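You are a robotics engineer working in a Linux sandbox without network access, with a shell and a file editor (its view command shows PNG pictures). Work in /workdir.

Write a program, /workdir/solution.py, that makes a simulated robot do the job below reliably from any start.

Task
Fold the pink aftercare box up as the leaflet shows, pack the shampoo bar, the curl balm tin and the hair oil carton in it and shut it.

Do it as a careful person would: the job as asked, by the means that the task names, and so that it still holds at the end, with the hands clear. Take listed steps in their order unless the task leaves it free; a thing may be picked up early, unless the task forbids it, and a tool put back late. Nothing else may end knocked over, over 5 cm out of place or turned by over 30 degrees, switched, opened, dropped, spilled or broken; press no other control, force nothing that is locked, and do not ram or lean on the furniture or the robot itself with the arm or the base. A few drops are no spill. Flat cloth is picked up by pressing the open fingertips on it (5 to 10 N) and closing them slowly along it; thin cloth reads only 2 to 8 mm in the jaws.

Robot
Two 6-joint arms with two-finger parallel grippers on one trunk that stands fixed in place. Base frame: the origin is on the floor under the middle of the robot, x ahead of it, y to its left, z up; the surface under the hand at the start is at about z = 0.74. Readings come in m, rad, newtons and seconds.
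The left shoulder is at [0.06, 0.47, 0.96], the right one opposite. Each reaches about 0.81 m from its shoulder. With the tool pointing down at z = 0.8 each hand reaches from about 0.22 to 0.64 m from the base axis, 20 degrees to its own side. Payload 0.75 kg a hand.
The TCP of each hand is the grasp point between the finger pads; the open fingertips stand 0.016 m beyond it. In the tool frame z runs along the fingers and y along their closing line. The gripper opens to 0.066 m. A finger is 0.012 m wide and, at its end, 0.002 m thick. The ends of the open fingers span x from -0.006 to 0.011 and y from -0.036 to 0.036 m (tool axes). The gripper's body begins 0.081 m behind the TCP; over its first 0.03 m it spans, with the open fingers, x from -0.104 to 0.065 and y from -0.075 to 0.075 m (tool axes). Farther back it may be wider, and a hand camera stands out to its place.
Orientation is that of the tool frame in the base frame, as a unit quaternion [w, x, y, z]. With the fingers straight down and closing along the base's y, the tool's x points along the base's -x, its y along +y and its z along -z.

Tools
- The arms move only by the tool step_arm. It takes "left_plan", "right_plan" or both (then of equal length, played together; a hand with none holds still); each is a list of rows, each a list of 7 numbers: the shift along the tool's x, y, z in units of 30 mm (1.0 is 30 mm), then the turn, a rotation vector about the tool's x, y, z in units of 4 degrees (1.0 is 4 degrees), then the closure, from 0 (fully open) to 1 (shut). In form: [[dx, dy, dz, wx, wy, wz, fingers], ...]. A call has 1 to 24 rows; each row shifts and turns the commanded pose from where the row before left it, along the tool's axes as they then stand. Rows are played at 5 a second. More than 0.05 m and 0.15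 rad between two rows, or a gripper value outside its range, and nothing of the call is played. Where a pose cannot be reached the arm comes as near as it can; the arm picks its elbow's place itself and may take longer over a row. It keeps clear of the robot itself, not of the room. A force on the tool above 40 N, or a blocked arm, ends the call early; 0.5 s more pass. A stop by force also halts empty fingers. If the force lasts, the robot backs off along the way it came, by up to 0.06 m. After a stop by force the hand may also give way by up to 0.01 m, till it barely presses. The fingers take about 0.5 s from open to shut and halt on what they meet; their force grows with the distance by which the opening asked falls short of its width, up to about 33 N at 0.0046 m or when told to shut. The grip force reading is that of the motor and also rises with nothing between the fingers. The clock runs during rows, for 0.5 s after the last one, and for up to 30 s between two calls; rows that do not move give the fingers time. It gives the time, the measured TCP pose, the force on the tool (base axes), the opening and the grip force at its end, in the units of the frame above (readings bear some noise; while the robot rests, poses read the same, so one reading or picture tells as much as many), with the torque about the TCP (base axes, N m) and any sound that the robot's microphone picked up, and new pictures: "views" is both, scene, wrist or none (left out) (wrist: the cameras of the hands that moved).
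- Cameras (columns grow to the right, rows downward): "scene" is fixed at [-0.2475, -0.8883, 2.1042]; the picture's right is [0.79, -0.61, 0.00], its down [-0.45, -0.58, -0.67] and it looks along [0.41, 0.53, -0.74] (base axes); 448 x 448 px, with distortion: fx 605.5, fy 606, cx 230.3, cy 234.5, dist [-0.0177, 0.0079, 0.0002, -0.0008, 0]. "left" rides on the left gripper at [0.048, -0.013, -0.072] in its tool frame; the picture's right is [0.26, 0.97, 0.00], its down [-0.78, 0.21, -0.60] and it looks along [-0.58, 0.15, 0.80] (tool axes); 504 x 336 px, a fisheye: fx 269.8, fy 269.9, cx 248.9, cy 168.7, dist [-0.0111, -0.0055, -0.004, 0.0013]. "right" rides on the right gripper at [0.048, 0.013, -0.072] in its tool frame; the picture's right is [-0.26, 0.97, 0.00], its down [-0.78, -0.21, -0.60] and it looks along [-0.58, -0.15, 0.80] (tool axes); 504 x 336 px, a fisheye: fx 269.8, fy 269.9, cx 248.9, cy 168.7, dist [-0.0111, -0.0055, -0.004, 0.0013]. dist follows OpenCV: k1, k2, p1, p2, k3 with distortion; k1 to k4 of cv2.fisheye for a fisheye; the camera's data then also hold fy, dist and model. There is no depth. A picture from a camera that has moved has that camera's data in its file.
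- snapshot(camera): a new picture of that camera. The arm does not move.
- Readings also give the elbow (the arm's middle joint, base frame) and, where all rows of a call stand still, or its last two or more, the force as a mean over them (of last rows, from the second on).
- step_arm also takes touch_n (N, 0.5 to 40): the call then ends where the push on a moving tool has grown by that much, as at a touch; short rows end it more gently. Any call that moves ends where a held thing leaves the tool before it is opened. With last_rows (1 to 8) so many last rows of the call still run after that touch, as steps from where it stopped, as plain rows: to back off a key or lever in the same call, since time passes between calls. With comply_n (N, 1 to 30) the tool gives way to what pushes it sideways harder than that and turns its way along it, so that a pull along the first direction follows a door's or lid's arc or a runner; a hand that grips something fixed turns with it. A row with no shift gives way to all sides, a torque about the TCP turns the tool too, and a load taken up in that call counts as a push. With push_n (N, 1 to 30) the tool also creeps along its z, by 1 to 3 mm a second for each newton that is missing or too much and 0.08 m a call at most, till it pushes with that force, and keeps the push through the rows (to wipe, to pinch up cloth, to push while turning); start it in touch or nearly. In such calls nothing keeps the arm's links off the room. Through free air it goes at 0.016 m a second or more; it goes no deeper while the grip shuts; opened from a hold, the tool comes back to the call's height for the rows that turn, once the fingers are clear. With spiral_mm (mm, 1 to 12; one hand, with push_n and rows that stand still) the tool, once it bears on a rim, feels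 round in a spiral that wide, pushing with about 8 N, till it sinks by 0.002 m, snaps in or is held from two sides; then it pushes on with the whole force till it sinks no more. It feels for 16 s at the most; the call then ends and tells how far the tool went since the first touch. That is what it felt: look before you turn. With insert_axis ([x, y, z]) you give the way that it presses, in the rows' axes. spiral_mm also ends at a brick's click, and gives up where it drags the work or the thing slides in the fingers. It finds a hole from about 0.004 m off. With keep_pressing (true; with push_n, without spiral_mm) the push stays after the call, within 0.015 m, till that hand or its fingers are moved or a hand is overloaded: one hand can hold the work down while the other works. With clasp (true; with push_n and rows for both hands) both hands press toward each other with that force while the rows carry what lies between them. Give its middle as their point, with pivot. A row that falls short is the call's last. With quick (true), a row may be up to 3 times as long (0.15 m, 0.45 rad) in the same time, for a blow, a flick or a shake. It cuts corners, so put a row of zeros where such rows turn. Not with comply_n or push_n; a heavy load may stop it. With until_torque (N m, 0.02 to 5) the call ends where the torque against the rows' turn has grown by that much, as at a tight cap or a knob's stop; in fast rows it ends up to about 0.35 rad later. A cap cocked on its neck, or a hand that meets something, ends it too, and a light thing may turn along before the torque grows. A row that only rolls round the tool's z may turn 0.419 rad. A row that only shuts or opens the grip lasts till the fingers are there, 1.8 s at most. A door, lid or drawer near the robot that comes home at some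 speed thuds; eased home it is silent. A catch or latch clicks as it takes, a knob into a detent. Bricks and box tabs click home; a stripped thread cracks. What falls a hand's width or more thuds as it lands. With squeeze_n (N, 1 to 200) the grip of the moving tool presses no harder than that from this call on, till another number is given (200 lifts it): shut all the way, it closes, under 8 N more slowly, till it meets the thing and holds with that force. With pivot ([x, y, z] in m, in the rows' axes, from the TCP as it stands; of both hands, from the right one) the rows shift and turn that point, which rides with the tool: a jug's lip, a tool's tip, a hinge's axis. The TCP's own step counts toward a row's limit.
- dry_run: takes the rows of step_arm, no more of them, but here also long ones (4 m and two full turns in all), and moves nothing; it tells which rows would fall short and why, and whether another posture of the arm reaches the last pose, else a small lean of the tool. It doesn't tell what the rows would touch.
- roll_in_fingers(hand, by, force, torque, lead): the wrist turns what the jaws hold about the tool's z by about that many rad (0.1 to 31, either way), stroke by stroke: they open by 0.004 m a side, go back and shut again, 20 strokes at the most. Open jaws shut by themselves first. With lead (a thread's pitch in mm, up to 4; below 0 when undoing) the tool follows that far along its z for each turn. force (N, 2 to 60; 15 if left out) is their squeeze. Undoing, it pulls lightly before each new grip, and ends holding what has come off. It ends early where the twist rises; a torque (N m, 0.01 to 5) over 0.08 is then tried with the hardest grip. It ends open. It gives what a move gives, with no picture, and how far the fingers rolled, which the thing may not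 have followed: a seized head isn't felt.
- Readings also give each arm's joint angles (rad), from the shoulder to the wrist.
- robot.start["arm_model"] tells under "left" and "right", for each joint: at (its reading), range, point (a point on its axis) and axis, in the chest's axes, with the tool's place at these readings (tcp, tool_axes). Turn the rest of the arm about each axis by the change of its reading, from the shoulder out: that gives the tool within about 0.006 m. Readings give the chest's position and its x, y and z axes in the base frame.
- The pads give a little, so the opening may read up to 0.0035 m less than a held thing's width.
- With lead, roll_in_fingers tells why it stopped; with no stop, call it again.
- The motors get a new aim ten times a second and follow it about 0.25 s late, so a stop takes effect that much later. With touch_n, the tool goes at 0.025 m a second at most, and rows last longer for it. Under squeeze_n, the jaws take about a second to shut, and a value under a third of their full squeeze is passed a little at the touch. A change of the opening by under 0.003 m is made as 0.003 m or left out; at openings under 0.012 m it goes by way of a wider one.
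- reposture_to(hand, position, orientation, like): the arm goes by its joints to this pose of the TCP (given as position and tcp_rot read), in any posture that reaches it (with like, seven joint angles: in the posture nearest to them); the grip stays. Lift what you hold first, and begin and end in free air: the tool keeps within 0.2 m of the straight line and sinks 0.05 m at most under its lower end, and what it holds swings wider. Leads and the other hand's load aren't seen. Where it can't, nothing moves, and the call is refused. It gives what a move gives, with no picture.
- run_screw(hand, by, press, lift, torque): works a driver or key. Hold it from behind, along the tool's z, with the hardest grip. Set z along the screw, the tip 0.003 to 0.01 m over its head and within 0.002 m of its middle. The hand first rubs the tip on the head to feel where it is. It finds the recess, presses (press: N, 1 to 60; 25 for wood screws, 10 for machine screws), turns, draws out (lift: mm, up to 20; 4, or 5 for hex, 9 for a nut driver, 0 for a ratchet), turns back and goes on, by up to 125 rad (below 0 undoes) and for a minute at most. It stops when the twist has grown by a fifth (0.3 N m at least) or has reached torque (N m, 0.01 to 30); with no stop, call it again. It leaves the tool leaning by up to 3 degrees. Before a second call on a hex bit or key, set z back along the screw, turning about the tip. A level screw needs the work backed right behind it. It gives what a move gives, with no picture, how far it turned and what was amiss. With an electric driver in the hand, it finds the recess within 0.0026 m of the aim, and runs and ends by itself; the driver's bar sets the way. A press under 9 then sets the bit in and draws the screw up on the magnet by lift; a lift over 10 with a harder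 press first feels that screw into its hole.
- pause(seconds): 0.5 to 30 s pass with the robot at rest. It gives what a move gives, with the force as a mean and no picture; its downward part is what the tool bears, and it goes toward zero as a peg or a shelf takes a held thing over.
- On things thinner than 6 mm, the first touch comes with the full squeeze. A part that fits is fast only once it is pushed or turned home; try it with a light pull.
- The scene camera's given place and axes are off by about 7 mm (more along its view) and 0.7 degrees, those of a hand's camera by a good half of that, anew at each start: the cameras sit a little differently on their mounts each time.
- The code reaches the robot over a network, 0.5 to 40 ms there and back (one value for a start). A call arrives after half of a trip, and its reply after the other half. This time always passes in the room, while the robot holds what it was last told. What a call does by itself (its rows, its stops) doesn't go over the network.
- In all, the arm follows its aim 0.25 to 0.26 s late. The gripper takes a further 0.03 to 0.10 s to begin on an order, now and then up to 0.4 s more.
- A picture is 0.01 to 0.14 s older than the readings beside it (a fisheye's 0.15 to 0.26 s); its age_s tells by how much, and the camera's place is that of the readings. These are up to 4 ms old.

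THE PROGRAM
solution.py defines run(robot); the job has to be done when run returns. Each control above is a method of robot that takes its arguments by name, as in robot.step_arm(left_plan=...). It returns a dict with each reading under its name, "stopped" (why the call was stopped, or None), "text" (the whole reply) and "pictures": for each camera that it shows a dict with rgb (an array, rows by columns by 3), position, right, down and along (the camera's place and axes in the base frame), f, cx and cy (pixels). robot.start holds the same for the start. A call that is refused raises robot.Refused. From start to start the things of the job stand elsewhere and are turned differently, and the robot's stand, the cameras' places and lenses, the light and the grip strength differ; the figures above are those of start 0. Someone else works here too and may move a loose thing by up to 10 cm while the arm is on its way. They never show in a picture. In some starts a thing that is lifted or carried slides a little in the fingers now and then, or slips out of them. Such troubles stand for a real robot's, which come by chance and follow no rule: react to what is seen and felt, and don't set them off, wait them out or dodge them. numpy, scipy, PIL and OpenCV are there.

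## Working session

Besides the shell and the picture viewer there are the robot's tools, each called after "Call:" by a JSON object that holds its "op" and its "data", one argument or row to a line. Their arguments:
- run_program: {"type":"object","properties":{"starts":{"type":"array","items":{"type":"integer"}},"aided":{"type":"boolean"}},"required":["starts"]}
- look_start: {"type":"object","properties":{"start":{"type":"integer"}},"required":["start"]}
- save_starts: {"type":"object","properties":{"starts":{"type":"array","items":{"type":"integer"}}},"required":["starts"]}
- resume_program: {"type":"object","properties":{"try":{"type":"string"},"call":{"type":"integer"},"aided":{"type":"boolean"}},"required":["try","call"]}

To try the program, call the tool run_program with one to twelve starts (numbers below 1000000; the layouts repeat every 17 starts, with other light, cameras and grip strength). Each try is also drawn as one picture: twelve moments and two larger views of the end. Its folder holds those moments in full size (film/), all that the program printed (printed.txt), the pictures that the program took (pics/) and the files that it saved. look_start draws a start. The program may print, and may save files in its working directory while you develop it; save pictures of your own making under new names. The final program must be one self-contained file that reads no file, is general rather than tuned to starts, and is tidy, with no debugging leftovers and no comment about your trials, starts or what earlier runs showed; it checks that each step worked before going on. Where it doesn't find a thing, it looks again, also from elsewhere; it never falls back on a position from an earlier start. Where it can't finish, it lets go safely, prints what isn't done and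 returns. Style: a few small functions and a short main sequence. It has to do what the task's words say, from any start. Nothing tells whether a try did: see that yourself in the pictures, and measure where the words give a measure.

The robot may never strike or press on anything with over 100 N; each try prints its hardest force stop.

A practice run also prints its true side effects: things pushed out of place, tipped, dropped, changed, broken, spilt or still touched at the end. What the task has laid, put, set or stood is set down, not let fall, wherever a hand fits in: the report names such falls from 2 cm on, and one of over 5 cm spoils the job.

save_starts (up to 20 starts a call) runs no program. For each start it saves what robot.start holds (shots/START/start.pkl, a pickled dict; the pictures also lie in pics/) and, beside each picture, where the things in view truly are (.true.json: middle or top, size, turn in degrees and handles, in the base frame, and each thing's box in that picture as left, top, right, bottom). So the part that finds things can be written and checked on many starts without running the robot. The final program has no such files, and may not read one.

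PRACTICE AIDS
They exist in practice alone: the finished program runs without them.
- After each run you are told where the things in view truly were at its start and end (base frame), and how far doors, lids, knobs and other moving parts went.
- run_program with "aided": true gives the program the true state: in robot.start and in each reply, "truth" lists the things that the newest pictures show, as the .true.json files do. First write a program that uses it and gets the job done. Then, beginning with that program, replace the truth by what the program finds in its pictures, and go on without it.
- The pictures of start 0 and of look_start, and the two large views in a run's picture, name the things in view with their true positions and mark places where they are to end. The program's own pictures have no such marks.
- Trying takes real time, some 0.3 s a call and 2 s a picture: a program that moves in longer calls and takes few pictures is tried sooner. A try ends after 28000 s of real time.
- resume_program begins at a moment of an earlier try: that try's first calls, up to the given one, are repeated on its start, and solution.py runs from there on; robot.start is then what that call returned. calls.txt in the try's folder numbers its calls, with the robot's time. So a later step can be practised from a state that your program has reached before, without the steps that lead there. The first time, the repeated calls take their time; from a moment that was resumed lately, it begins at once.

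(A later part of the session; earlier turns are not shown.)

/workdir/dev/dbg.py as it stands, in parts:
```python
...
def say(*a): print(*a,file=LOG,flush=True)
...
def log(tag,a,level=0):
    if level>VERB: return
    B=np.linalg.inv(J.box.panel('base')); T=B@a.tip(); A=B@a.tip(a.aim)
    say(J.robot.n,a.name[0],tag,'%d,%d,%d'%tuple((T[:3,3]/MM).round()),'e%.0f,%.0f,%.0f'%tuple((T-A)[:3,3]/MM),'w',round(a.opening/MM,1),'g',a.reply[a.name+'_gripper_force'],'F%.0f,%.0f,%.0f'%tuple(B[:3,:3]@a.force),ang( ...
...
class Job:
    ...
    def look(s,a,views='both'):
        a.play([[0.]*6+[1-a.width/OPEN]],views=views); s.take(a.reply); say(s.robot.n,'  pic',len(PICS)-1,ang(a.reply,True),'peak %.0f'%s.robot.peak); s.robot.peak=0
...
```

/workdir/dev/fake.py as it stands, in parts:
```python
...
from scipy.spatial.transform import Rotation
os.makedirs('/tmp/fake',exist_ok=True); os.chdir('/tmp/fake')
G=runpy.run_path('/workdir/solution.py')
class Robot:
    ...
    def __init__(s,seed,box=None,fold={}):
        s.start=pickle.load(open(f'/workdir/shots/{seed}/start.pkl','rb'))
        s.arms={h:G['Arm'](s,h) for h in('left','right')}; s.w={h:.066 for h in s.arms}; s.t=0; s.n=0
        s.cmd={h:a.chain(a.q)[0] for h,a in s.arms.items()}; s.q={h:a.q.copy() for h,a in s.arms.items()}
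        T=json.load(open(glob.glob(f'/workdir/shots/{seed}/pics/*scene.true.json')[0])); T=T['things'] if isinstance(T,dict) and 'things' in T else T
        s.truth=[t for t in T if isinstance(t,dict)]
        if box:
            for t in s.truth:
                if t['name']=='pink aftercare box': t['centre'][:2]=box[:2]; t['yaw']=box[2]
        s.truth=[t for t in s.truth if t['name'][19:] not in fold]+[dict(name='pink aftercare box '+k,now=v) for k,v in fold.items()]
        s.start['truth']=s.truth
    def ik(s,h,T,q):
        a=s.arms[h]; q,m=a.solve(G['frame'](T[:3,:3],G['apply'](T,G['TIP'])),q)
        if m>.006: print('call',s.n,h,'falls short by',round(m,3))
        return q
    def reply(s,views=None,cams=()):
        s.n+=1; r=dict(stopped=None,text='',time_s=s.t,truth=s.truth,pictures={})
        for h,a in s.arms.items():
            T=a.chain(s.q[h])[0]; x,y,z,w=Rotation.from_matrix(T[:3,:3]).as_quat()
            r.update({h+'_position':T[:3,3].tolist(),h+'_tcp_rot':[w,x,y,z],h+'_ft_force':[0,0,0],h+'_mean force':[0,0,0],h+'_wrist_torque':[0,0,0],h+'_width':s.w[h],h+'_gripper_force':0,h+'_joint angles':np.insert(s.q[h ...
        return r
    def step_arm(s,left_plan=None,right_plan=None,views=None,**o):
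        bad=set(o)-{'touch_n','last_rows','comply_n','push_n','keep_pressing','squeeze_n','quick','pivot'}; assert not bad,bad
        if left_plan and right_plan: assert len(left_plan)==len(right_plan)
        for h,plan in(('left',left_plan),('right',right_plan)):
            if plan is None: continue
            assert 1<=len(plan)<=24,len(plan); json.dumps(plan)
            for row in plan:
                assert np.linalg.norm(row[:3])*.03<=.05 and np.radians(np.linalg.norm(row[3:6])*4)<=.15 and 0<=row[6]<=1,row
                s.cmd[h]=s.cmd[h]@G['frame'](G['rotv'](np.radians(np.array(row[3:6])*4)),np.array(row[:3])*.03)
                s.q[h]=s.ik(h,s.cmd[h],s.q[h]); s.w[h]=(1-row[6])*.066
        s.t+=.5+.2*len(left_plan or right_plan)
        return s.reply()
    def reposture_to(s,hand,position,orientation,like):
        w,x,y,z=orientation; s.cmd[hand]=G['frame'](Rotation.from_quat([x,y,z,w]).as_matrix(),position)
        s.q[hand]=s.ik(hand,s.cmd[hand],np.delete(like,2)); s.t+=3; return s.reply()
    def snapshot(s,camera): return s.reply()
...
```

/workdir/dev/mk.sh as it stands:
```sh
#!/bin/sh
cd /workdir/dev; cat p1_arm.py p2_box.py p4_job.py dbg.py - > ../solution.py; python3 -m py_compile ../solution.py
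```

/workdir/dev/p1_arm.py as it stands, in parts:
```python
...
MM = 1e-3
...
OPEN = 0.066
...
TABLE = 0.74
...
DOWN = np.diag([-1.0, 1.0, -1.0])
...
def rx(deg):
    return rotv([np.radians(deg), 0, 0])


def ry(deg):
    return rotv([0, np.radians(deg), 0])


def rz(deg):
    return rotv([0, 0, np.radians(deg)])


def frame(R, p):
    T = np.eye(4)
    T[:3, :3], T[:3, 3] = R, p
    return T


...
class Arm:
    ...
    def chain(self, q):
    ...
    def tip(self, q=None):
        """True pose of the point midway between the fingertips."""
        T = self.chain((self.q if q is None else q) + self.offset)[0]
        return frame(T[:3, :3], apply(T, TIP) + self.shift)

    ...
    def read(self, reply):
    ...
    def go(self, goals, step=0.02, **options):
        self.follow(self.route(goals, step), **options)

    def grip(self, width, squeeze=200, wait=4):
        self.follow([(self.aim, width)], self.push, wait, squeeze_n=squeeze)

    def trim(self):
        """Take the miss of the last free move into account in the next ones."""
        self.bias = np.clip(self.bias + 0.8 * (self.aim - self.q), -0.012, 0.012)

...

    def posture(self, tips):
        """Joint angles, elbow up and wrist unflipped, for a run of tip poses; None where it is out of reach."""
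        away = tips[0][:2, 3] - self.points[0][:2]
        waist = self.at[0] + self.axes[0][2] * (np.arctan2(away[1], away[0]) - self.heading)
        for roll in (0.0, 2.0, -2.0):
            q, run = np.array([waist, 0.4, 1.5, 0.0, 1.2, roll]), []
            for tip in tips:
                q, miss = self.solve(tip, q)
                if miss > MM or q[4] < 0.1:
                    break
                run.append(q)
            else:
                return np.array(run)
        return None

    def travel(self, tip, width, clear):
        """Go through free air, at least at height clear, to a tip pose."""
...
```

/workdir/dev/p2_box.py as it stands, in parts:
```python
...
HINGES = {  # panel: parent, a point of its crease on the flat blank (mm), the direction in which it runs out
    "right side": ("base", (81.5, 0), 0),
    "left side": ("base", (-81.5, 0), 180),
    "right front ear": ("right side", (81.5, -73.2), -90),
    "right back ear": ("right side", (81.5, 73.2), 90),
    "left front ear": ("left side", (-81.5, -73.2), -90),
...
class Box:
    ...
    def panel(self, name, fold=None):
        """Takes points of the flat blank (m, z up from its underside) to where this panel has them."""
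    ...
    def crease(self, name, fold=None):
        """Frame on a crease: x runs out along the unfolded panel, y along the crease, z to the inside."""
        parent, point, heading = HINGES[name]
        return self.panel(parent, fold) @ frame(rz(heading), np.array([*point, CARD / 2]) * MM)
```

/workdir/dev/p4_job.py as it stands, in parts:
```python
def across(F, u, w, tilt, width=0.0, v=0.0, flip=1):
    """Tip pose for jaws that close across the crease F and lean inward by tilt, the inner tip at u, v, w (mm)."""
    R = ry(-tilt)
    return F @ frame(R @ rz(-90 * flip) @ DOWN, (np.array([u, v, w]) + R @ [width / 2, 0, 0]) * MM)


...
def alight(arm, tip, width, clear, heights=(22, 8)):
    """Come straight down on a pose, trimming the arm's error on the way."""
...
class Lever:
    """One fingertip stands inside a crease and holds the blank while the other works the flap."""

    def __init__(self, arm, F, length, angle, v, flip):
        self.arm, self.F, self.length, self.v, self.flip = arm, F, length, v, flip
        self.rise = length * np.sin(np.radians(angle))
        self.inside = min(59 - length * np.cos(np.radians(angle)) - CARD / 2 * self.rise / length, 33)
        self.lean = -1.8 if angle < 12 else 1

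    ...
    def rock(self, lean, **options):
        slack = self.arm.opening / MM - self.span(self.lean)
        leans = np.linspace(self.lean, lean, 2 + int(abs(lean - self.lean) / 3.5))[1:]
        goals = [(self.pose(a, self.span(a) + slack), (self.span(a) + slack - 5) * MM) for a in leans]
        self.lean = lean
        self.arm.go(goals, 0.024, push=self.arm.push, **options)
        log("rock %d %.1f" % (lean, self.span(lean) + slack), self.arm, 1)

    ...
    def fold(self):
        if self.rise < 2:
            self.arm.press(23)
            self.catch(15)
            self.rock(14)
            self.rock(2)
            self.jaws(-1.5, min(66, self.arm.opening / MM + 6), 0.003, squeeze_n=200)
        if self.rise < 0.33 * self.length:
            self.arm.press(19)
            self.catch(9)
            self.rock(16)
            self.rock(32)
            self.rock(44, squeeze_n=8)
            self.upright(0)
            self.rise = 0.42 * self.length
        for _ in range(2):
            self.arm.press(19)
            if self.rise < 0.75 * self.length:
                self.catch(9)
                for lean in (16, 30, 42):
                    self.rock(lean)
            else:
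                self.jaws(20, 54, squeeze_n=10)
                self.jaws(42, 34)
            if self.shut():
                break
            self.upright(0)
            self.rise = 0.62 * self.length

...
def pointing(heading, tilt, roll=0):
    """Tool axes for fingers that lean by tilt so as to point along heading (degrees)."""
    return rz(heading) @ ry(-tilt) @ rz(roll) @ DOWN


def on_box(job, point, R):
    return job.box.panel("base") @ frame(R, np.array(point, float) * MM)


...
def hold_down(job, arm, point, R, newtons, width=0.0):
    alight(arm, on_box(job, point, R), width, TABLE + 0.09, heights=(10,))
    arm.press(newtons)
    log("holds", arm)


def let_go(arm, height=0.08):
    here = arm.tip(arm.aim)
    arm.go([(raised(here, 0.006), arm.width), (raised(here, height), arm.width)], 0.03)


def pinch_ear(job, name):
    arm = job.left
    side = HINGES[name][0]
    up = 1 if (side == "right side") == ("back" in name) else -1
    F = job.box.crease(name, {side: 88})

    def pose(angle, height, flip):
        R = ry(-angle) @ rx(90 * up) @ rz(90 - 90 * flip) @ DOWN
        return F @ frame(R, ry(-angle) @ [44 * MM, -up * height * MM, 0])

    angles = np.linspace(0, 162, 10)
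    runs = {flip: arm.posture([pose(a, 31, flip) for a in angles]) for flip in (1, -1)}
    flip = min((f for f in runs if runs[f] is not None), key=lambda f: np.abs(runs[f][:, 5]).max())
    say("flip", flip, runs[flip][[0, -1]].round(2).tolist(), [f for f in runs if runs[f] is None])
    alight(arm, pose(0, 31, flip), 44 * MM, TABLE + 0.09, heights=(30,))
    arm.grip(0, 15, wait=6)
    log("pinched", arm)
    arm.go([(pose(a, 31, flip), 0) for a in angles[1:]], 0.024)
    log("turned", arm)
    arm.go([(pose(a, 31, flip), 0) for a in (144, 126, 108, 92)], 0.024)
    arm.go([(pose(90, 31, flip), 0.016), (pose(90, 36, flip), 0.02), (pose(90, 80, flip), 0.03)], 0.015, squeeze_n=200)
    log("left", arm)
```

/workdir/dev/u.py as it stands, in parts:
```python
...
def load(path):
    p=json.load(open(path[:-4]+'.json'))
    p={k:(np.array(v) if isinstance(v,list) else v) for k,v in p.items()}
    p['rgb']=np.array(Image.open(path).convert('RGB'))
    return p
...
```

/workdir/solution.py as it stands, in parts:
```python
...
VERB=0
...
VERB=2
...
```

```bash
cd /workdir/dev
cat > clear.py <<'E'
# design-time clearance model (mm in tool axes about the fingertip midpoint; b = distance behind the tips)
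import numpy as np
from scipy.spatial import cKDTree, ConvexHull
def skin(V,step=5):
    V=np.array(V,float); out=[]
    for s in ConvexHull(V).simplices:
        a,b,c=V[s]; n=int(max(np.linalg.norm(a-b),np.linalg.norm(a-c),np.linalg.norm(b-c))/step)+1
        i,j=np.mgrid[0:n+1,0:n+1]; m=i+j<=n; out.append(a+np.outer(i[m]/n,b-a)+np.outer(j[m]/n,c-a))
    P=np.concatenate(out); return P[np.unique(np.round(P/(step*.6)),axis=0,return_index=True)[1]]
def cube(x,y,b): return [(i-3.4,j,-k) for i in x for j in y for k in b]
PARTS={'rail':skin(cube((-32,32),(-75,75),(97,113))),'wrist':skin(cube((-32,32),(-36,36),(113,240)),8),
 'd405':skin([(x-3.4,y,-b) for y in(-22,22) for x,b in((-102,112),(-63,129),(-112,133),(-73,152),(-30,130),(-30,165),(-85,160))]),
 'eye':skin(cube((33,65),(-27,27),(85,115)))}
FING=skin([(x-3.4,y,-b) for xs,ys,b in(((-1.6,8.4),(0,2),0),((-14,15.6),(3.5,17),36),((-28,25),(8,42),97)) for x in xs for y in ys],3)
def hand(arm,q,w):
    T=arm.tip(q); o={k:v for k,v in PARTS.items()}
    o['f+']=FING+[0,w*500,0]; o['f-']=(FING+[0,w*500,0])*[1,-1,1]
    o={k:v@T[:3,:3].T+T[:3,3]*1000 for k,v in o.items()}
    pts=arm.chain(q+arm.offset)[1]*1000; a,b=pts[3],pts[4]; a=b+(a-b)/np.linalg.norm(a-b)*300 if np.linalg.norm(a-b)>1 else pts[2]
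    d=(b-a)/np.linalg.norm(b-a); e=np.cross(d,[0,0,1]); e/=np.linalg.norm(e); f=np.cross(d,e)
    o['fore']=np.array([a+(b-a)*s+36*(np.cos(t)*e+np.sin(t)*f) for s in np.linspace(0,1.08,30) for t in np.arange(12)*np.pi/6])
    return o
def near(A,B):
    nb=list(B); P=np.concatenate([B[k] for k in nb]); idx=np.repeat(np.arange(len(nb)),[len(B[k]) for k in nb]); t=cKDTree(P); best=(999,'','')
    for k,v in A.items():
        d,i=t.query(v,distance_upper_bound=min(best[0],80))
        if d.min()<best[0]: best=(d.min(),k,nb[idx[i[d.argmin()]]])
    return best
OUT={'right side':[(81.5,-73.2),(130.8,-73.2),(130.8,73.2),(81.5,73.2)],'right back ear':[(84.5,73.2),(128.8,73.2),(128.9,110),(119.6,130),(84.5,130)],
'right front ear':[(84.5,-73.2),(128.8,-73.2),(127.6,-115),(118,-133.5),(84.5,-133.5)],'right lid wing':[(77,131.1),(91.7,136.4),(104.7,151.2),(118.4,176),(118.4,246.5),(77,262.5)],
'front wall':[(-82.7,-76.5),(82.7,-76.5),(82.7,-125.7),(-82.7,-125.7)],'wall top':[(-80,-125.7),(80,-125.7),(80,-132.6),(-80,-132.6)],'inner wall':[(-78.7,-132.6),(78.7,-132.6),(76,-179.1),(61,-182),(-61,-182),(-76,-179.1)],
'back wall':[(-81.8,76.5),(81.8,76.5),(81.8,125.7),(-81.8,125.7)],'lid':[(-77,125.7),(77,125.7),(77,268.6),(-77,268.6)],'lid flap':[(-72.8,268.6),(72.8,268.6),(61,309.5),(-61,309.5)]}
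for k in list(OUT):
    if k.startswith('right'): OUT[k.replace('right','left')]=[(-x,y) for x,y in OUT[k]]
SK={k:skin([(x,y,z) for x,y in v for z in(0,3)],3) for k,v in OUT.items()}
def panels(box,names=None):
    o={}
    for k in names or SK:
        T=box.panel(k); o[k]=SK[k]@T[:3,:3].T+T[:3,3]*1000
    return o
E
python3 - <<'E'
s=open('fake.py').read()
s=s.replace("os.makedirs","sys.path.insert(0,'/workdir/dev'); import clear\nos.makedirs")
s=s.replace("    def reply(s,","""    def check(s):
        J=G['run'].__globals__['J']
        if J is None: return
        H={h:clear.hand(getattr(J,h),s.q[h],s.w[h]) for h in s.q}
        d=clear.near(H['left'],H['right']) if np.linalg.norm(H['left']['rail'][0]-H['right']['rail'][0])<450 else (999,)
        if d[0]<s.worst.get('hands',(35,))[0]: s.worst['hands']=d
        for h in s.moved:
            body={k:v for k,v in H[h].items() if k[0]!='f'}
            if min(v[:,2].min() for v in body.values())<940:
                d=clear.near(body,clear.panels(J.box))
                if d[0]<s.worst.get(h,(12,))[0]: s.worst[h]=d
            x=min(v[:,0].min() for k,v in H[h].items() if k!='fore')
            if x<s.worst.get(h+' x',(175,))[0]: s.worst[h+' x']=(x,)
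    def reply(s,""")
s=s.replace("        s.n+=1; r=dict","        if s.worst: print('call',s.n+1,{k:(round(v[0]),*v[1:]) for k,v in s.worst.items()}); s.worst={}\n        s.n+=1; r=dict")
s=s.replace("s.t=0; s.n=0","s.t=0; s.n=G['N0']; s.worst={}")
s=s.replace("s.w[h]=(1-row[6])*.066\n","s.w[h]=(1-row[6])*.066; s.moved=[h]\n                if any(row[:6]): s.check()\n")
s=s.replace("s.q[hand]=s.ik(hand,s.cmd[hand],np.delete(like,2)); s.t+=3;","q0=s.q[hand]; q1=s.ik(hand,s.cmd[hand],np.delete(like,2)); s.moved=[hand]\n        for k in np.linspace(0,1,8): s.q[hand]=q0+k*(q1-q0); s.check()\n        s.t+=3;")
open('fake.py','w').write(s)
E
(cat flap.txt; cat <<'E'
N0=0
def run(robot):
    job=Job(robot); a=job.left; b=job.right
    for x,names in ((-62,('right back ear','right front ear')),(62,('left front ear','left back ear'))):
        print('hold',job.robot.n);hold_down(job,b,(x,-168,3),pointing(65,38),8)
        for n in names: print(n,job.robot.n);pinch_ear(job,n); job.look(a)
        let_go(b)
E
) | ./mk.sh; time python3 fake.py 7 '((.385,.19,0),{"right side":77,"left side":77})'
```

```text
hold 2
call 3 {'hands': (0, 'f-', 'd405')}
call 4 {'hands': (10, 'f-', 'd405')}
call 5 {'hands': (16, 'f-', 'd405')}
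right back ear 9
right front ear 19
hold 30
call 31 {'hands': (26, 'rail', 'rail')}
call 32 {'hands': (7, 'rail', 'd405')}
call 33 {'hands': (1, 'rail', 'd405')}
call 34 {'hands': (11, 'rail', 'd405')}
call 35 {'hands': (33, 'f-', 'd405')}
left front ear 37
call 38 {'hands': (31, 'f-', 'd405')}
call 43 {'hands': (6, 'd405', 'd405')}
left back ear 47
ok 58 calls 110 s
real	0m9.010s
user	0m8.780s
sys	0m0.289s
```

```bash
cd /workdir/dev; cat > /tmp/s1.py <<'E'
import sys; sys.path.insert(0,'/workdir/dev')
from fake import *
globals().update({k:v for k,v in G.items() if k[0]!='_'})
r=Robot(7,(.385,.19,0),{"right side":77,"left side":77}); job=G['Job'](r); arm=job.left
sw={}
for name in ('right back ear','right front ear','left front ear','left back ear'):
    side = HINGES[name][0]; up = 1 if (side == "right side") == ("back" in name) else -1
    F = job.box.crease(name, {side: 88})
    def pose(angle, height, flip):
        R = ry(-angle) @ rx(90 * up) @ rz(90 - 90 * flip) @ DOWN
        return F @ frame(R, ry(-angle) @ [44 * MM, -up * height * MM, 0])
    for flip in(1,-1):
        run=arm.posture([pose(a,28,flip) for a in np.linspace(0,162,14)])
        if run is not None:
            Hs=[clear.hand(arm,q,.044 if i==0 else 0) for i,q in enumerate(run)]
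            sw[name]={k:np.concatenate([H[k] for H in Hs]) for k in Hs[0]}
b=job.right
res=[]
for x in(-65,0,35,68):
  for hd in(65,85,105,120):
    for tilt in(45,):
      for roll in(0,90,-90):
        run=b.posture([on_box(job,(x,-172,5),pointing(hd,tilt,roll))])
        if run is None: continue
        H=clear.hand(b,run[0],0); low=min(H[k][:,2].min() for k in('rail','d405','eye'))-740; xm=max(H[k][:,0].max() for k in H)
        d=[round(clear.near(H,s)[0]) for s in sw.values()]
        if max(min(d[:2]),min(d[2:]))>15: print(x,hd,tilt,roll,d,'low',round(low),'xmax',round(xm))
E
python3 /tmp/s1.py
```

```text
-65 65 45 0 [999, 67, 0, 999] low 22 xmax 370
-65 65 45 -90 [999, 71, 1, 999] low 21 xmax 391
-65 85 45 0 [999, 59, 0, 999] low 22 xmax 391
-65 85 45 90 [999, 61, 3, 999] low 21 xmax 378
-65 85 45 -90 [999, 57, 4, 999] low 21 xmax 428
-65 105 45 0 [999, 35, 0, 999] low 22 xmax 418
-65 105 45 90 [999, 50, 7, 999] low 21 xmax 405
-65 105 45 -90 [999, 32, 8, 999] low 21 xmax 460
-65 120 45 0 [999, 16, 0, 999] low 22 xmax 446
-65 120 45 90 [999, 32, 5, 999] low 21 xmax 442
0 65 45 0 [999, 27, 0, 999] low 22 xmax 435
0 65 45 90 [999, 33, 6, 999] low 21 xmax 424
0 65 45 -90 [999, 32, 6, 999] low 21 xmax 456
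0 85 45 0 [999, 21, 0, 999] low 22 xmax 456
0 85 45 90 [999, 22, 6, 999] low 21 xmax 443
0 85 45 -90 [999, 19, 6, 999] low 21 xmax 493
35 65 45 90 [999, 18, 7, 999] low 21 xmax 459
35 65 45 -90 [999, 18, 7, 999] low 21 xmax 491
35 105 45 -90 [999, 1, 17, 999] low 21 xmax 560
35 120 45 90 [999, 1, 22, 999] low 21 xmax 542
35 120 45 -90 [999, 0, 23, 999] low 21 xmax 575
68 85 45 -90 [999, 7, 24, 999] low 21 xmax 561
68 105 45 0 [999, 7, 16, 999] low 22 xmax 551
68 105 45 90 [999, 2, 30, 999] low 21 xmax 538
68 105 45 -90 [999, 1, 34, 999] low 21 xmax 593
```

```bash
cd /workdir/dev; python3 - <<'E'
s=open('p4_job.py').read()
i=s.index('def pinch_ear')
s=s[:i]+'''def pinch_ear(job, name):
    """Take an ear from above and turn it well past square, so that it springs back to about square."""
    arm, side = job.left, HINGES[name][0]
    up = 1 if (side == "right side") == ("back" in name) else -1
    F = job.box.crease(name, {side: 88})

    def pose(angle, height=32, reach=44, turn=None):
        R = ry(-max(angle, first) if turn is None else -turn) @ rx(90 * up) @ rz(roll) @ DOWN
        return F @ frame(R, ry(-angle) @ [reach * MM, -up * height * MM, 0])

    for roll, first in [(180, 0), (180, 20), (180, 38)] if "front" in name else [(0, 0), (180, 0), (0, 20), (180, 20)]:
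        if arm.posture([pose(a) for a in np.linspace(0, 162, 7)]) is not None:
            break
    say(name, roll, first)
    alight(arm, pose(0, reach=44 - first / 4), 44 * MM, TABLE + 0.09, heights=(30,))
    if first:
        arm.go([(pose(first), 16 * MM)], 0.012)
    arm.grip(0, 15, wait=6)
    log("pinched", arm)
    arm.go([(pose(a), 0) for a in np.linspace(first, 162, 10)[1:]], 0.024)
    log("turned", arm)
    arm.go([(pose(a), 0) for a in (144, 126, 108, 92)], 0.024)
    arm.go([(pose(90), 0.016), (pose(90, 37), 0.02), (pose(90, 80), 0.03)], 0.015, squeeze_n=200)
    log("left", arm)
'''
open('p4_job.py','w').write(s)
E
for roll in 0 90 -90; do
(cat flap.txt; cat <<E
N0=0
def run(robot):
    job=Job(robot); a=job.left; b=job.right
    a.travel(on_box(job,(0,100,120),DOWN),OPEN,.86)
    print('hold',job.robot.n);hold_down(job,b,(0,-172,6),pointing(65,45,$roll),8); robot.q['right']=b.aim
    for n in ('right back ear','right front ear','left front ear','left back ear'): print(n,job.robot.n);pinch_ear(job,n); job.look(a)
    let_go(b)
E
) | ./mk.sh; python3 fake.py 7 '((.385,.19,0),{"right side":77,"left side":77})'; grep ear /tmp/fake/log.txt; done
```

```text
hold 4
right back ear 11
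right front ear 21
call 24 {'hands': (33, 'rail', 'd405')}
call 25 {'hands': (33, 'rail', 'd405')}
call 26 {'hands': (34, 'rail', 'd405')}
call 27 {'hands': (22, 'eye', 'd405')}
call 29 {'hands': (33, 'rail', 'd405')}
call 30 {'hands': (30, 'rail', 'd405')}
left front ear 31
right back ear 180 0
right front ear 180 0
left front ear 180 38
hold 4
hold 4
right back ear 11
right front ear 21
call 27 {'hands': (33, 'eye', 'rail')}
left front ear 31
right back ear 180 0
right front ear 180 0
left front ear 180 38Traceback (most recent call last):
  File "/workdir/dev/fake.py", line 66, in <module>
    G['run'](r); print('ok',r.n,'calls',round(r.t),'s')
    ~~~~~~~~^^^
  File "/workdir/solution.py", line 516, in run
    for n in ('right back ear','right front ear','left front ear','left back ear'): print(n,job.robot.n);pinch_ear(job,n); job.look(a)
                                                                                                         ~~~~~~~~~^^^^^^^
  File "/workdir/solution.py", line 447, in pinch_ear
    alight(arm, pose(0, reach=44 - first / 4), 44 * MM, TABLE + 0.09, heights=(30,))
    ~~~~~~^^^^^^^^^^^^^^^^^^^^^^^^^^^^^^^^^^^^^^^^^^^^^^^^^^^^^^^^^^^^^^^^^^^^^^^^^^
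  File "/workdir/solution.py", line 290, in alight
    arm.travel(raised(tip, 60 * MM), width, clear)
    ~~~~~~~~~~^^^^^^^^^^^^^^^^^^^^^^^^^^^^^^^^^^^^
  File "/workdir/solution.py", line 221, in travel
    raise Mishap("the %s hand does not reach" % self.name)
<run_path>.Mishap: the left hand does not reach
Traceback (most recent call last):
  File "/workdir/dev/fake.py", line 66, in <module>
    G['run'](r); print('ok',r.n,'calls',round(r.t),'s')
    ~~~~~~~~^^^
  File "/workdir/solution.py", line 515, in run
    print('hold',job.robot.n);hold_down(job,b,(0,-172,6),pointing(65,45,90),8); robot.q['right']=b.aim
                              ~~~~~~~~~^^^^^^^^^^^^^^^^^^^^^^^^^^^^^^^^^^^^^^^
  File "/workdir/solution.py", line 423, in hold_down
    alight(arm, on_box(job, point, R), width, TABLE + 0.09, heights=(10,))
    ~~~~~~^^^^^^^^^^^^^^^^^^^^^^^^^^^^^^^^^^^^^^^^^^^^^^^^^^^^^^^^^^^^^^^^
  File "/workdir/solution.py", line 290, in alight
    arm.travel(raised(tip, 60 * MM), width, clear)
    ~~~~~~~~~~^^^^^^^^^^^^^^^^^^^^^^^^^^^^^^^^^^^^
  File "/workdir/solution.py", line 221, in travel
    raise Mishap("the %s hand does not reach" % self.name)
<run_path>.Mishap: the right hand does not reach
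Traceback (most recent call last):
  File "/workdir/dev/fake.py", line 66, in <module>
    G['run'](r); print('ok',r.n,'calls',round(r.t),'s')
    ~~~~~~~~^^^
  File "/workdir/solution.py", line 516, in run
    for n in ('right back ear','right front ear','left front ear','left back ear'): print(n,job.robot.n);pinch_ear(job,n); job.look(a)
                                                                                                         ~~~~~~~~~^^^^^^^
  File "/workdir/solution.py", line 447, in pinch_ear
    alight(arm, pose(0, reach=44 - first / 4), 44 * MM, TABLE + 0.09, heights=(30,))
    ~~~~~~^^^^^^^^^^^^^^^^^^^^^^^^^^^^^^^^^^^^^^^^^^^^^^^^^^^^^^^^^^^^^^^^^^^^^^^^^^
  File "/workdir/solution.py", line 290, in alight
    arm.travel(raised(tip, 60 * MM), width, clear)
    ~~~~~~~~~~^^^^^^^^^^^^^^^^^^^^^^^^^^^^^^^^^^^^
  File "/workdir/solution.py", line 221, in travel
    raise Mishap("the %s hand does not reach" % self.name)
<run_path>.Mishap: the left hand does not reach
```

```bash
cd /workdir/dev; cat > /tmp/s2.py <<'E'
import sys; sys.path.insert(0,'/workdir/dev')
from fake import *
globals().update({k:v for k,v in G.items() if k[0]!='_'})
r=Robot(7,(.385,.19,0),{"right side":77,"left side":77}); job=G['Job'](r); b=job.right
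print(b.range.round(2).tolist(), b.points.round(3).tolist(), b.at)
for y in (.19,.25):
  job.box.y=y
  for hd,tilt,roll in((65,45,0),(65,38,0),(65,38,90),(65,38,-90),(80,38,90),(80,45,90),(90,45,90),(65,30,90)):
    o=[]
    for z in (5,90):
        run=b.posture([on_box(job,(0,-172,z),pointing(hd,tilt,roll))]); o.append(None if run is None else run[0].round(2).tolist())
    print(y,hd,tilt,roll,o)
print('front wall')
for x,y in((.385,.09),(.35,.09),(.35,.05),(.33,.09),(.33,.13)):
  job.box.x,job.box.y=x,y
  for roll in (90,-90):
    o=[]
    for t,p in((45,(0,-95,55)),(25,(0,-60,52)),(0,(0,-70,30)),(-10,(0,-72,28))):
        run=b.posture([on_box(job,p,pointing(90,t,roll))]); o.append(None if run is None else run[0].round(2).tolist())
    print(x,y,roll,o)
E
python3 /tmp/s2.py
```

```text
[[-3.05, 3.05], [-1.82, 1.22], [0.03, 3.11], [-3.05, 3.05], [-1.83, 2.2], [-3.05, 3.05]] [[0.06, -0.47, 0.912], [0.06, -0.47, 0.96], [0.145, -0.456, 1.253], [0.338, -0.424, 1.214], [0.435, -0.408, 1.194], [0.433, -0.408, 1.09]] [0.1649 0.0887 1.6806 0.001  1.3872 0.1613]
0.19 65 45 0 [[0.92, 0.75, 1.72, 2.3, 0.16, -2.37], [0.92, 0.55, 1.73, 1.15, 0.14, -1.2]]
0.19 65 38 0 [[0.93, 0.75, 1.63, 0.96, 0.13, -1.02], [0.93, 0.57, 1.63, 0.46, 0.29, -0.51]]
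0.19 65 38 90 [[0.93, 0.75, 1.65, 1.02, 0.12, -2.65], [0.93, 0.56, 1.65, 0.46, 0.27, -2.09]]
0.19 65 38 -90 [[0.92, 0.75, 1.64, 1.03, 0.13, 0.47], [0.92, 0.57, 1.64, 0.49, 0.28, 1.02]]
0.19 80 38 90 [None, [0.86, 0.59, 1.6, 0.81, 0.45, -2.66]]
0.19 80 45 90 [[0.84, 0.78, 1.67, 1.69, 0.36, 2.7], None]
0.19 90 45 90 [[0.79, 0.82, 1.59, 1.45, 0.5, 2.78], None]
0.19 65 30 90 [[0.94, 0.77, 1.53, 0.33, 0.31, -1.96], [0.94, 0.6, 1.52, 0.24, 0.5, -1.86]]
0.25 65 45 0 [None, [0.99, 0.68, 1.48, 0.5, 0.19, -0.5]]
0.25 65 38 0 [[1.0, 0.88, 1.37, 0.37, 0.23, -0.38], [1.0, 0.71, 1.36, 0.25, 0.39, -0.25]]
0.25 65 38 90 [[1.0, 0.87, 1.38, 0.37, 0.21, -1.94], [1.0, 0.7, 1.38, 0.24, 0.38, -1.81]]
0.25 65 38 -90 [[0.99, 0.87, 1.38, 0.41, 0.22, 1.15], [0.99, 0.7, 1.38, 0.27, 0.38, 1.3]]
0.25 80 38 90 [[0.94, 0.9, 1.33, 0.82, 0.38, -2.63], [0.94, 0.73, 1.33, 0.61, 0.51, -2.4]]
0.25 80 45 90 [None, [0.92, 0.71, 1.44, 0.98, 0.39, -2.76]]
0.25 90 45 90 [None, [0.87, 0.75, 1.36, 1.01, 0.56, -2.93]]
0.25 65 30 90 [[1.01, 0.91, 1.24, 0.18, 0.46, -1.75], [1.01, 0.76, 1.22, 0.15, 0.63, -1.72]]
front wall
0.385 0.09 90 [[0.75, 0.66, 1.69, 1.34, 0.54, 2.87], [0.89, 0.77, 1.3, 0.45, 0.74, -2.46], [0.98, 1.04, 0.77, 0.06, 1.31, -2.13], None]
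0.385 0.09 -90 [[0.74, 0.67, 1.67, 1.32, 0.55, -0.25], [0.88, 0.79, 1.27, 0.45, 0.75, 0.68], [0.97, 1.07, 0.72, 0.06, 1.33, 1.0], None]
0.35 0.09 90 [[0.81, 0.6, 1.81, 1.47, 0.49, 2.78], [0.94, 0.71, 1.42, 0.45, 0.66, -2.43], [1.03, 0.95, 0.95, 0.06, 1.22, -2.07], [1.06, 1.14, 0.6, -0.02, 1.54, -2.04]]
0.35 0.09 -90 [[0.8, 0.61, 1.78, 1.44, 0.5, -0.34], [0.93, 0.72, 1.4, 0.45, 0.68, 0.71], [1.02, 0.97, 0.92, 0.06, 1.23, 1.06], None]
0.35 0.05 90 [[0.74, 0.54, 1.93, 1.54, 0.52, 2.63], [0.9, 0.62, 1.6, 0.52, 0.6, -2.54], [0.99, 0.82, 1.21, 0.06, 1.09, -2.11], [1.02, 0.94, 0.99, -0.03, 1.34, -2.05]]
0.35 0.05 -90 [[0.73, 0.55, 1.91, 1.51, 0.53, -0.49], [0.88, 0.63, 1.57, 0.52, 0.62, 0.59], [0.98, 0.83, 1.19, 0.06, 1.1, 1.02], [1.01, 0.96, 0.96, -0.03, 1.36, 1.08]]
0.33 0.09 90 [[0.85, 0.58, 1.87, 1.55, 0.46, 2.72], [0.98, 0.68, 1.48, 0.45, 0.62, -2.4], [1.06, 0.91, 1.03, 0.06, 1.18, -2.04], [1.09, 1.07, 0.73, -0.02, 1.47, -2.0]]
0.33 0.09 -90 [[0.84, 0.58, 1.85, 1.52, 0.47, -0.4], [0.97, 0.69, 1.46, 0.45, 0.64, 0.73], [1.05, 0.92, 1.0, 0.06, 1.19, 1.09], [1.08, 1.09, 0.69, -0.02, 1.5, 1.13]]
0.33 0.13 90 [[0.91, 0.64, 1.72, 1.43, 0.43, 2.9], [1.02, 0.78, 1.28, 0.39, 0.7, -2.29], [1.09, 1.09, 0.67, 0.06, 1.36, -2.01], None]
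0.33 0.13 -90 [[0.9, 0.65, 1.7, 1.4, 0.44, -0.23], [1.01, 0.79, 1.26, 0.39, 0.72, 0.84], [1.08, 1.11, 0.63, 0.06, 1.38, 1.12], None]
```

```bash
cd /workdir/dev; python3 - <<'E'
s=open('p4_job.py').read()
s=s.replace('(180, 38)]','(180, 45)]').replace("np.linspace(0, 162, 7)]) is not None","np.linspace(0, 162, 7)], 0.08) is not None")
open('p4_job.py','w').write(s)
s=open('p1_arm.py').read()
s=s.replace("def posture(self, tips):","def posture(self, tips, spare=0.0):").replace("if miss > MM or q[4] < 0.1:","if miss > MM or q[4] < 0.1 or abs(q[5]) > self.range[5, 1] - 0.05 - spare:")
open('p1_arm.py','w').write(s)
E
for p in 90,40,-90 80,40,-90; do
(cat flap.txt; cat <<E
N0=0
def run(robot):
    job=Job(robot); a=job.left; b=job.right
    a.travel(on_box(job,(0,100,120),DOWN),OPEN,.86)
    print('hold',job.robot.n);hold_down(job,b,(0,-172,4),pointing($p),8); robot.q['right']=b.aim
    for n in ('right back ear','right front ear','left front ear','left back ear'): print(n,job.robot.n);pinch_ear(job,n); job.look(a)
    let_go(b)
E
) | ./mk.sh; python3 fake.py 7 '((.385,.19,0),{"right side":77,"left side":77})'; grep ear /tmp/fake/log.txt; done
```

```text
hold 4
right back ear 11
right front ear 21
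call 24 {'hands': (29, 'eye', 'rail')}
call 25 {'hands': (23, 'eye', 'rail')}
call 26 {'hands': (23, 'eye', 'rail')}
call 27 {'hands': (11, 'eye', 'rail')}
call 29 {'hands': (30, 'rail', 'rail')}
call 30 {'hands': (28, 'rail', 'rail')}
left front ear 31
call 35 {'hands': (29, 'eye', 'rail')}
call 36 {'hands': (8, 'eye', 'rail')}
call 37 {'hands': (8, 'eye', 'rail')}
call 38 {'hands': (17, 'eye', 'rail')}
call 39 {'hands': (29, 'rail', 'rail')}
call 40 {'hands': (28, 'rail', 'rail')}
left back ear 41
ok 52 calls 101 s
right back ear 180 0
right front ear 180 0
left front ear 180 45
left back ear 0 0
hold 4
right back ear 11
right front ear 21
call 24 {'hands': (33, 'eye', 'rail')}
call 25 {'hands': (25, 'eye', 'rail')}
call 26 {'hands': (25, 'eye', 'rail')}
call 27 {'hands': (15, 'eye', 'rail')}
call 29 {'hands': (33, 'rail', 'rail')}
call 30 {'hands': (31, 'rail', 'rail')}
left front ear 31
call 34 {'hands': (33, 'eye', 'rail')}
call 35 {'hands': (25, 'eye', 'rail')}
call 36 {'hands': (3, 'eye', 'rail')}
call 37 {'hands': (3, 'eye', 'rail')}
call 38 {'hands': (14, 'eye', 'rail')}
call 39 {'hands': (25, 'rail', 'rail')}
call 40 {'hands': (23, 'rail', 'rail')}
left back ear 41
ok 52 calls 101 s
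right back ear 180 0
right front ear 180 0
left front ear 180 45
left back ear 0 0
```

```bash
cd /workdir/dev; cat >> p4_job.py <<'E'


def fold_ears(job):
    for x, names in ((-60, ("right front ear", "right back ear")), (60, ("left back ear", "left front ear"))):
        hold_down(job, job.right, (x, -168, 6), pointing(62, 32), 8)
        for name in names:
            pinch_ear(job, name)
            job.look(job.left)
        let_go(job.right)
E
(cat flap.txt; cat <<E
N0=0
def run(robot):
    job=Job(robot); a=job.left; b=job.right
    a.travel(on_box(job,(0,100,120),DOWN),OPEN,.86)
    fold_ears(job)
E
) | ./mk.sh; python3 fake.py 7 '((.385,.19,0),{"right side":77,"left side":77})'; grep ear /tmp/fake/log.txt
```

```text
call 54 {'hands': (34, 'eye', 'rail')}
call 55 {'hands': (34, 'eye', 'rail')}
call 60 {'hands': (2, 'rail', 'rail')}
ok 60 calls 113 s
right front ear 180 0
right back ear 180 0
left back ear 0 0
left front ear 180 45
```

```bash
cd /workdir/dev; python3 - <<'E'
import json,glob,numpy as np
for s in range(17):
    T={}
    for f in glob.glob(f'/workdir/shots/{s}/pics/*.true.json'):
        for t in json.load(open(f))['things']: T[t['name']]=t
    b=T.get('pink aftercare box'); t=T.get('goods tray'); l=T.get('box leaflet')
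    o=''
    if t:
        a=np.radians(t['yaw']); R=np.array([[np.cos(a),-np.sin(a)],[np.sin(a),np.cos(a)]]); C=np.array([[i*t['size'][0]/2,j*t['size'][1]/2] for i in(-1,1) for j in(-1,1)])@R.T+t['centre'][:2]
        C=C[np.argsort(-C[:,1])[:2]]; o=str((C*1000).round().astype(int).tolist())+' yaw %d'%t['yaw']
    g=[(n[0],*[int(v*1000) for v in T[n]['centre'][:2]],int(T[n]['yaw'])) for n in('shampoo bar','curl balm tin','hair oil carton') if n in T]
    print(s,b and ([int(v*1000) for v in b['centre'][:2]],b['yaw']),'tray',o,'leaf',l and ([int(v*1000) for v in l['centre'][:2]],l['yaw']),g)
E
```

```text
0 ([457, 53], 24.0) tray [[375, -180], [600, -248]] yaw -107 leaf None [('s', 395, -259, -103), ('c', 469, -282, -115), ('h', 539, -304, -110)]
1 ([371, 29], 13.0) tray  leaf None [('s', 289, -333, -64), ('c', 361, -303, -76), ('h', 429, -275, -71)]
2 ([447, 147], -11.0) tray [[562, -103], [328, -119]] yaw 94 leaf None [('s', 525, -175, 98), ('c', 447, -181, 86), ('h', 374, -186, 91)]
3 ([437, -7], -6.0) tray [[498, -204], [294, -321]] yaw 120 leaf None [('s', 496, -285, 124), ('c', 428, -325, 112), ('h', 365, -361, 117)]
4 ([422, 79], 31.0) tray [[473, -176], [334, -198]] yaw -171 leaf None [('s', 410, -229, -167), ('c', 423, -306, -179), ('h', 434, -378, -174)]
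5 ([388, 106], -8.0) tray [[423, -83], [301, -151]] yaw -151 leaf None [('s', 382, -155, -147), ('c', 420, -223, -159), ('h', 456, -286, -154)]
6 ([470, 101], -11.0) tray [[371, -107], [593, -183]] yaw 71 leaf None [('s', 530, -236, 75), ('c', 456, -210, 63), ('h', 388, -186, 68)]
7 ([379, 65], 5.0) tray [[516, -190], [287, -243]] yaw 103 leaf None [('s', 490, -268, 107), ('c', 414, -286, 95), ('h', 343, -302, 100)]
8 ([477, 137], 24.0) tray [[331, -124], [564, -157]] yaw 82 leaf None [('s', 512, -220, 86), ('c', 435, -209, 74), ('h', 362, -199, 79)]
9 ([495, 214], -8.0) tray [[613, 14], [387, -51]] yaw -74 leaf None [('s', 447, -106, -70), ('c', 522, -85, -82), ('h', 592, -66, -77)]
10 ([441, 227], -9.0) tray [[467, 21], [239, -36]] yaw 104 leaf None [('s', 443, -57, 108), ('c', 367, -76, 96), ('h', 296, -93, 101)]
11 ([423, 181], 24.0) tray [[502, -56], [274, -113]] yaw 104 leaf None [('s', 478, -134, 108), ('c', 402, -153, 96), ('h', 332, -171, 101)]
12 ([430, 190], -2.0) tray [[303, -82], [534, -127]] yaw -101 leaf None [('s', 331, -158, -97), ('c', 408, -174, -109), ('h', 479, -188, -104)]
13 ([388, 112], -11.0) tray [[498, -144], [281, -235]] yaw 113 leaf None [('s', 486, -225, 117), ('c', 414, -256, 105), ('h', 347, -285, 110)]
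14 ([381, 161], 21.0) tray [[373, -73], [503, -123]] yaw 159 leaf None [('s', 423, -138, 163), ('c', 395, -211, 151), ('h', 369, -279, 156)]
15 ([446, 118], -6.0) tray [[350, -70], [484, -111]] yaw 163 leaf None [('s', 405, -131, 167), ('c', 382, -206, 155), ('h', 360, -275, 160)]
16 ([406, 212], -2.0) tray  leaf None [('s', 450, -126, 93), ('c', 372, -125, 81), ('h', 299, -124, 86)]
```

```bash
cd /workdir/dev; python3 - <<'E'
s=open('p4_job.py').read()
s=s.replace('''            job.look(job.left)
        let_go(job.right)
''','''            job.look(job.left)
        if x > 0:
            job.left.travel(on_box(job, (0, 60, 130), DOWN), OPEN, TABLE + 0.1)
        let_go(job.right)
''')
s=s.replace("def __init__(self, arm, F, length, angle, v, flip):","def __init__(self, arm, F, length, angle, v, flip, first=14):").replace("        self.lean = -1.8 if","        self.first = first\n        self.lean = -1.8 if").replace("self.rock(14)","self.rock(self.first)")
s+='''

def wall_point(angle, along, off):
    """Place (u, w in mm) of a point at a distance along a wall that stands at an angle, off its middle plane."""
    a = np.radians(angle)
    return np.array([along * np.cos(a) + off * np.sin(a), along * np.sin(a) - off * np.cos(a)])


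def behind(F, point, tilt, width):
    """Goal for jaws across the crease F with the outer tip at a point (u, w in mm)."""
    t = np.radians(tilt)
    return across(F, point[0] - width * np.cos(t), point[1] - width * np.sin(t), tilt, width, 0, -1), width * MM


def anchor_base(job):
    hold_down(job, job.left, (0, 22, 4), pointing(-90, 34, 90), 17)


def raise_front(job):
    arm, F = job.right, job.box.crease("front wall")
    inward = -F[:3, 0]
    anchor_base(job)
    alight(arm, behind(F, (72, 1), -42, 66)[0], OPEN, TABLE + 0.1)
    arm.go([behind(F, (54, 0), -42, 66)], 0.006, push=2 * inward)
    log("under", arm)
    for angle, along, off, force in ((10, 51, 0, 2), (22, 48, 1, 2), (35, 44, 2, 3), (55, 42, 2, 4), (75, 42, 2, 5), (92, 42, 2, 6)):
        arm.go([behind(F, wall_point(angle, along, off), -42, 66)], 0.008, push=force * inward)
        log("raise %d" % angle, arm)
    arm.go([behind(F, wall_point(a, 42, 2), -42, 66) for a in (70, 45)] + [behind(F, (60, 25), -42, 66), behind(F, (130, 90), -42, 66)], 0.015)
    log("off", arm)
    let_go(job.left)


def roll_home(job):
    arm, F = job.right, job.box.crease("front wall")
    inward = -F[:3, 0]
    anchor_base(job)
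    start = job.box.fold["front wall"]
    arm.travel(behind(F, wall_point(start, 42, 14) + [35, 40], -40, 66)[0], OPEN, TABLE + 0.1)
    arm.go([behind(F, wall_point(start, 42, 14), -40, 66)], 0.015)
    arm.trim()
    arm.go([behind(F, wall_point(a, 42, 2), -40, 66) for a in np.linspace(start, 91, 4)], 0.01, push=6 * inward)
    log("wall", arm)
    for point, tilt, width in (((1, 42), -24, 50), ((1, 40), -12, 44), ((1, 39), 0, 40), ((1, 35), 8, 36), ((2, 30), 9, 30)):
        arm.go([behind(F, point, tilt, width)], 0.008, push=5 * inward)
        log("curl %d" % tilt, arm)
    for point, tilt, width in (((2, 26), 8, 22), ((2, 24), 6, 14), ((2, 24), 4, 0)):
        arm.go([behind(F, np.array(point) - [(10 - width) / 2 if width < 10 else 0, 0], tilt, width)], 0.004, push=3 * inward, wait=3)
        log("pinch %d" % width, arm)
    job.look(arm)
'''
open('p4_job.py','w').write(s)
s=open('flap.txt').read()
s+='''def roll(job):
    for i in range(5):
        before=job.box.fold['wall top']+job.box.fold['inner wall']
        if before>80: break
        F=job.box.crease('wall top')@frame(np.eye(3),[3.45*MM,0,0])
        Lever(job.left,F,50,before,0,-1,24).run()
        job.look(job.left,'both')
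        if before>60: break
'''
open('flap.txt','w').write(s)
E
(cat flap.txt; cat <<E
N0=0
def run(robot):
    job=Job(robot); a=job.left; b=job.right
    a.travel(on_box(job,(0,100,120),DOWN),OPEN,.86); b.travel(frame(pointing(60,20),[.3,-.3,.9]),0,.9)
    print('roll',job.robot.n);roll(job)
    print('raise',job.robot.n);raise_front(job)
    job.box.x,job.box.y=.34,.09; job.box.fold['front wall']=45
    print('home',job.robot.n);roll_home(job)
E
) | ./mk.sh; python3 fake.py 7 '((.385,.19,0),{"right side":77,"left side":77,"right front ear":83,"left front ear":83,"right back ear":83,"left back ear":83,"wall top":35,"inner wall":35})'
```

```text
roll 6
call 13 {'left': (7, 'eye', 'inner wall')}
call 14 {'left': (7, 'eye', 'inner wall')}
call 15 {'left': (3, 'eye', 'left front ear')}
call 16 {'left': (2, 'd405', 'right side')}
call 17 {'left': (0, 'd405', 'right side')}
call 18 {'left': (0, 'd405', 'right side')}
call 19 {'left': (0, 'd405', 'right side')}
raise 23
call 27 {'left': (10, 'eye', 'left back ear')}
call 28 {'left': (5, 'eye', 'left back ear')}
call 29 {'left': (2, 'eye', 'left back ear')}
call 30 {'left': (2, 'eye', 'left back ear')}
call 42 {'hands': (34, 'rail', 'f+')}
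call 44 {'left': (10, 'eye', 'left back ear')}
home 44
call 48 {'left': (10, 'eye', 'left back ear')}
call 49 {'left': (4, 'eye', 'left back ear')}
call 50 {'left': (1, 'eye', 'left back ear')}
call 51 {'left': (1, 'eye', 'left back ear')}
call 58 {'hands': (26, 'rail', 'f+')}
call 59 {'hands': (9, 'rail', 'rail')}
call 60 {'hands': (5, 'rail', 'rail')}
call 61 {'hands': (19, 'rail', 'rail')}
call 62 {'hands': (22, 'rail', 'rail')}
call 63 {'hands': (27, 'rail', 'rail')}
ok 64 calls 94 s
```

```bash
cd /workdir/dev; python3 - <<'E'
s=open('fake.py').read()
s=s.replace("H={h:clear.hand(getattr(J,h),s.q[h],s.w[h]) for h in s.q}","H={h:clear.hand(getattr(J,h),s.true(h),s.w[h]) for h in s.q}")
s=s.replace("    def check(s):","""    def true(s,h):
        a=getattr(G['run'].__globals__['J'],h,None)
        return s.q[h] if a is None else s.q[h]-(a.told-a.aim)
    def check(s):""")
s=s.replace("T=a.chain(s.q[h])[0]; x,y,z,w","T=a.chain(s.true(h))[0]; x,y,z,w").replace("np.insert(s.q[h],2,0)","np.insert(s.true(h),2,0)").replace("h+'_ft_force':[0,0,0]","h+'_ft_force':(-getattr(getattr(G['run'].__globals__['J'],h,None),'push',np.zeros(3))).tolist()")
open('fake.py','w').write(s)
E
python3 fake.py 7 '((.385,.19,0),{"right side":77,"left side":77,"right front ear":83,"left front ear":83,"right back ear":83,"left back ear":83,"wall top":35,"inner wall":35})'
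```

```text
roll 6
raise 21
call 26 {'left': (10, 'eye', 'left back ear')}
call 27 {'left': (10, 'eye', 'left back ear')}
call 41 {'left': (7, 'eye', 'left back ear')}
home 41
call 45 {'left': (10, 'eye', 'left back ear')}
call 46 {'left': (10, 'eye', 'left back ear')}
call 52 {'hands': (31, 'rail', 'rail')}
call 53 {'hands': (3, 'rail', 'rail')}
call 53 right falls short by 0.008
call 54 {'hands': (0, 'rail', 'rail')}
call 55 {'hands': (0, 'rail', 'rail')}
call 56 {'hands': (1, 'rail', 'rail')}
call 57 {'hands': (0, 'rail', 'rail')}
call 58 {'hands': (2, 'rail', 'rail')}
ok 59 calls 87 s
```

```bash
cd /workdir/dev; sed -i 's/(0, 22, 4), pointing(-90, 34, 90), 17/(0, 46, 4), pointing(-90, 36, 90), 17/' p4_job.py; sed -n '/^N0=/,$p' ../solution.py | sed 's/=.34,.09/=.34,.08/' > /tmp/run.txt; cat flap.txt /tmp/run.txt | ./mk.sh; python3 fake.py 7 '((.385,.19,0),{"right side":77,"left side":77,"right front ear":83,"left front ear":83,"right back ear":83,"left back ear":83,"wall top":35,"inner wall":35})'
(cat flap.txt; cat <<E
N0=197
def run(robot):
    job=Job(robot); a=job.left; b=job.right
    a.travel(on_box(job,(0,100,120),DOWN),OPEN,.86); let_go(b)
    hold_down(job, job.right, (60, -168, 6), pointing(62, 32), 8)
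    for n in ("left back ear", "left front ear"): pinch_ear(job,n); job.look(a)
    a.travel(on_box(job,(0,60,130),DOWN),OPEN,.86); let_go(b)
    b.travel(frame(pointing(30,10),[.3,-.33,.9]),OPEN,.9); job.look(a)
    say('EARS DONE',job.robot.n)
    global VERB; VERB=1
    roll(job)
    say('ROLL DONE',job.robot.n)
    raise_front(job); job.look(b)
E
) | ./mk.sh;  python3 fake.py 7 '((.385,.19,0),{"right side":77,"left side":77,"right front ear":83,"left front ear":83,"right back ear":83,"left back ear":83,"wall top":35,"inner wall":35})' | tail -3
```

```text
roll 6
raise 21
home 41
call 53 {'hands': (27, 'rail', 'rail')}
call 54 {'hands': (13, 'rail', 'rail')}
call 55 {'hands': (14, 'rail', 'rail')}
call 56 {'hands': (15, 'rail', 'rail')}
call 57 {'hands': (24, 'rail', 'rail')}
call 58 {'hands': (31, 'rail', 'rail')}
ok 59 calls 87 s
call 225 {'hands': (18, 'rail', 'rail')}
call 226 {'hands': (12, 'rail', 'rail')}
ok 271 calls 117 s
```

```bash
cd /workdir/dev; python3 - <<'E'
s=open('p4_job.py').read()
s=s.replace("            job.left.travel(on_box(job, (0, 60, 130), DOWN), OPEN, TABLE + 0.1)\n","            withdraw(job, job.left, (-20, 60, 130))\n")
s=s.replace("def pinch_ear(",'''def withdraw(job, arm, point):
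    """Move the hand, turned as it is, to a point over the box."""
    arm.go([(frame(arm.tip(arm.aim)[:3, :3], on_box(job, point, DOWN)[:3, 3]), OPEN)], 0.035)


def pinch_ear(''')
open('p4_job.py','w').write(s)
E
sed -n '/^N0=/,$p' ../solution.py | sed 's/a.travel(on_box(job,(0,60,130),DOWN),OPEN,.86)/withdraw(job,a,(-20,60,130))/; s/a.travel(on_box(job,(0,100,120),DOWN),OPEN,.86)/withdraw(job,a,(20,80,130))/' > /tmp/run.txt; cat flap.txt /tmp/run.txt | ./mk.sh; python3 fake.py 7 '((.385,.19,0),{"right side":77,"left side":77,"right front ear":83,"left front ear":83,"right back ear":83,"left back ear":83,"wall top":35,"inner wall":35})' | tail
```

```text
call 220 {'hands': (22, 'eye', 'rail')}
call 221 {'hands': (1, 'eye', 'rail')}
call 222 {'hands': (1, 'eye', 'rail')}
call 223 {'hands': (1, 'eye', 'rail')}
call 224 {'hands': (18, 'rail', 'rail')}
call 225 {'hands': (12, 'rail', 'rail')}
ok 268 calls 112 s
```

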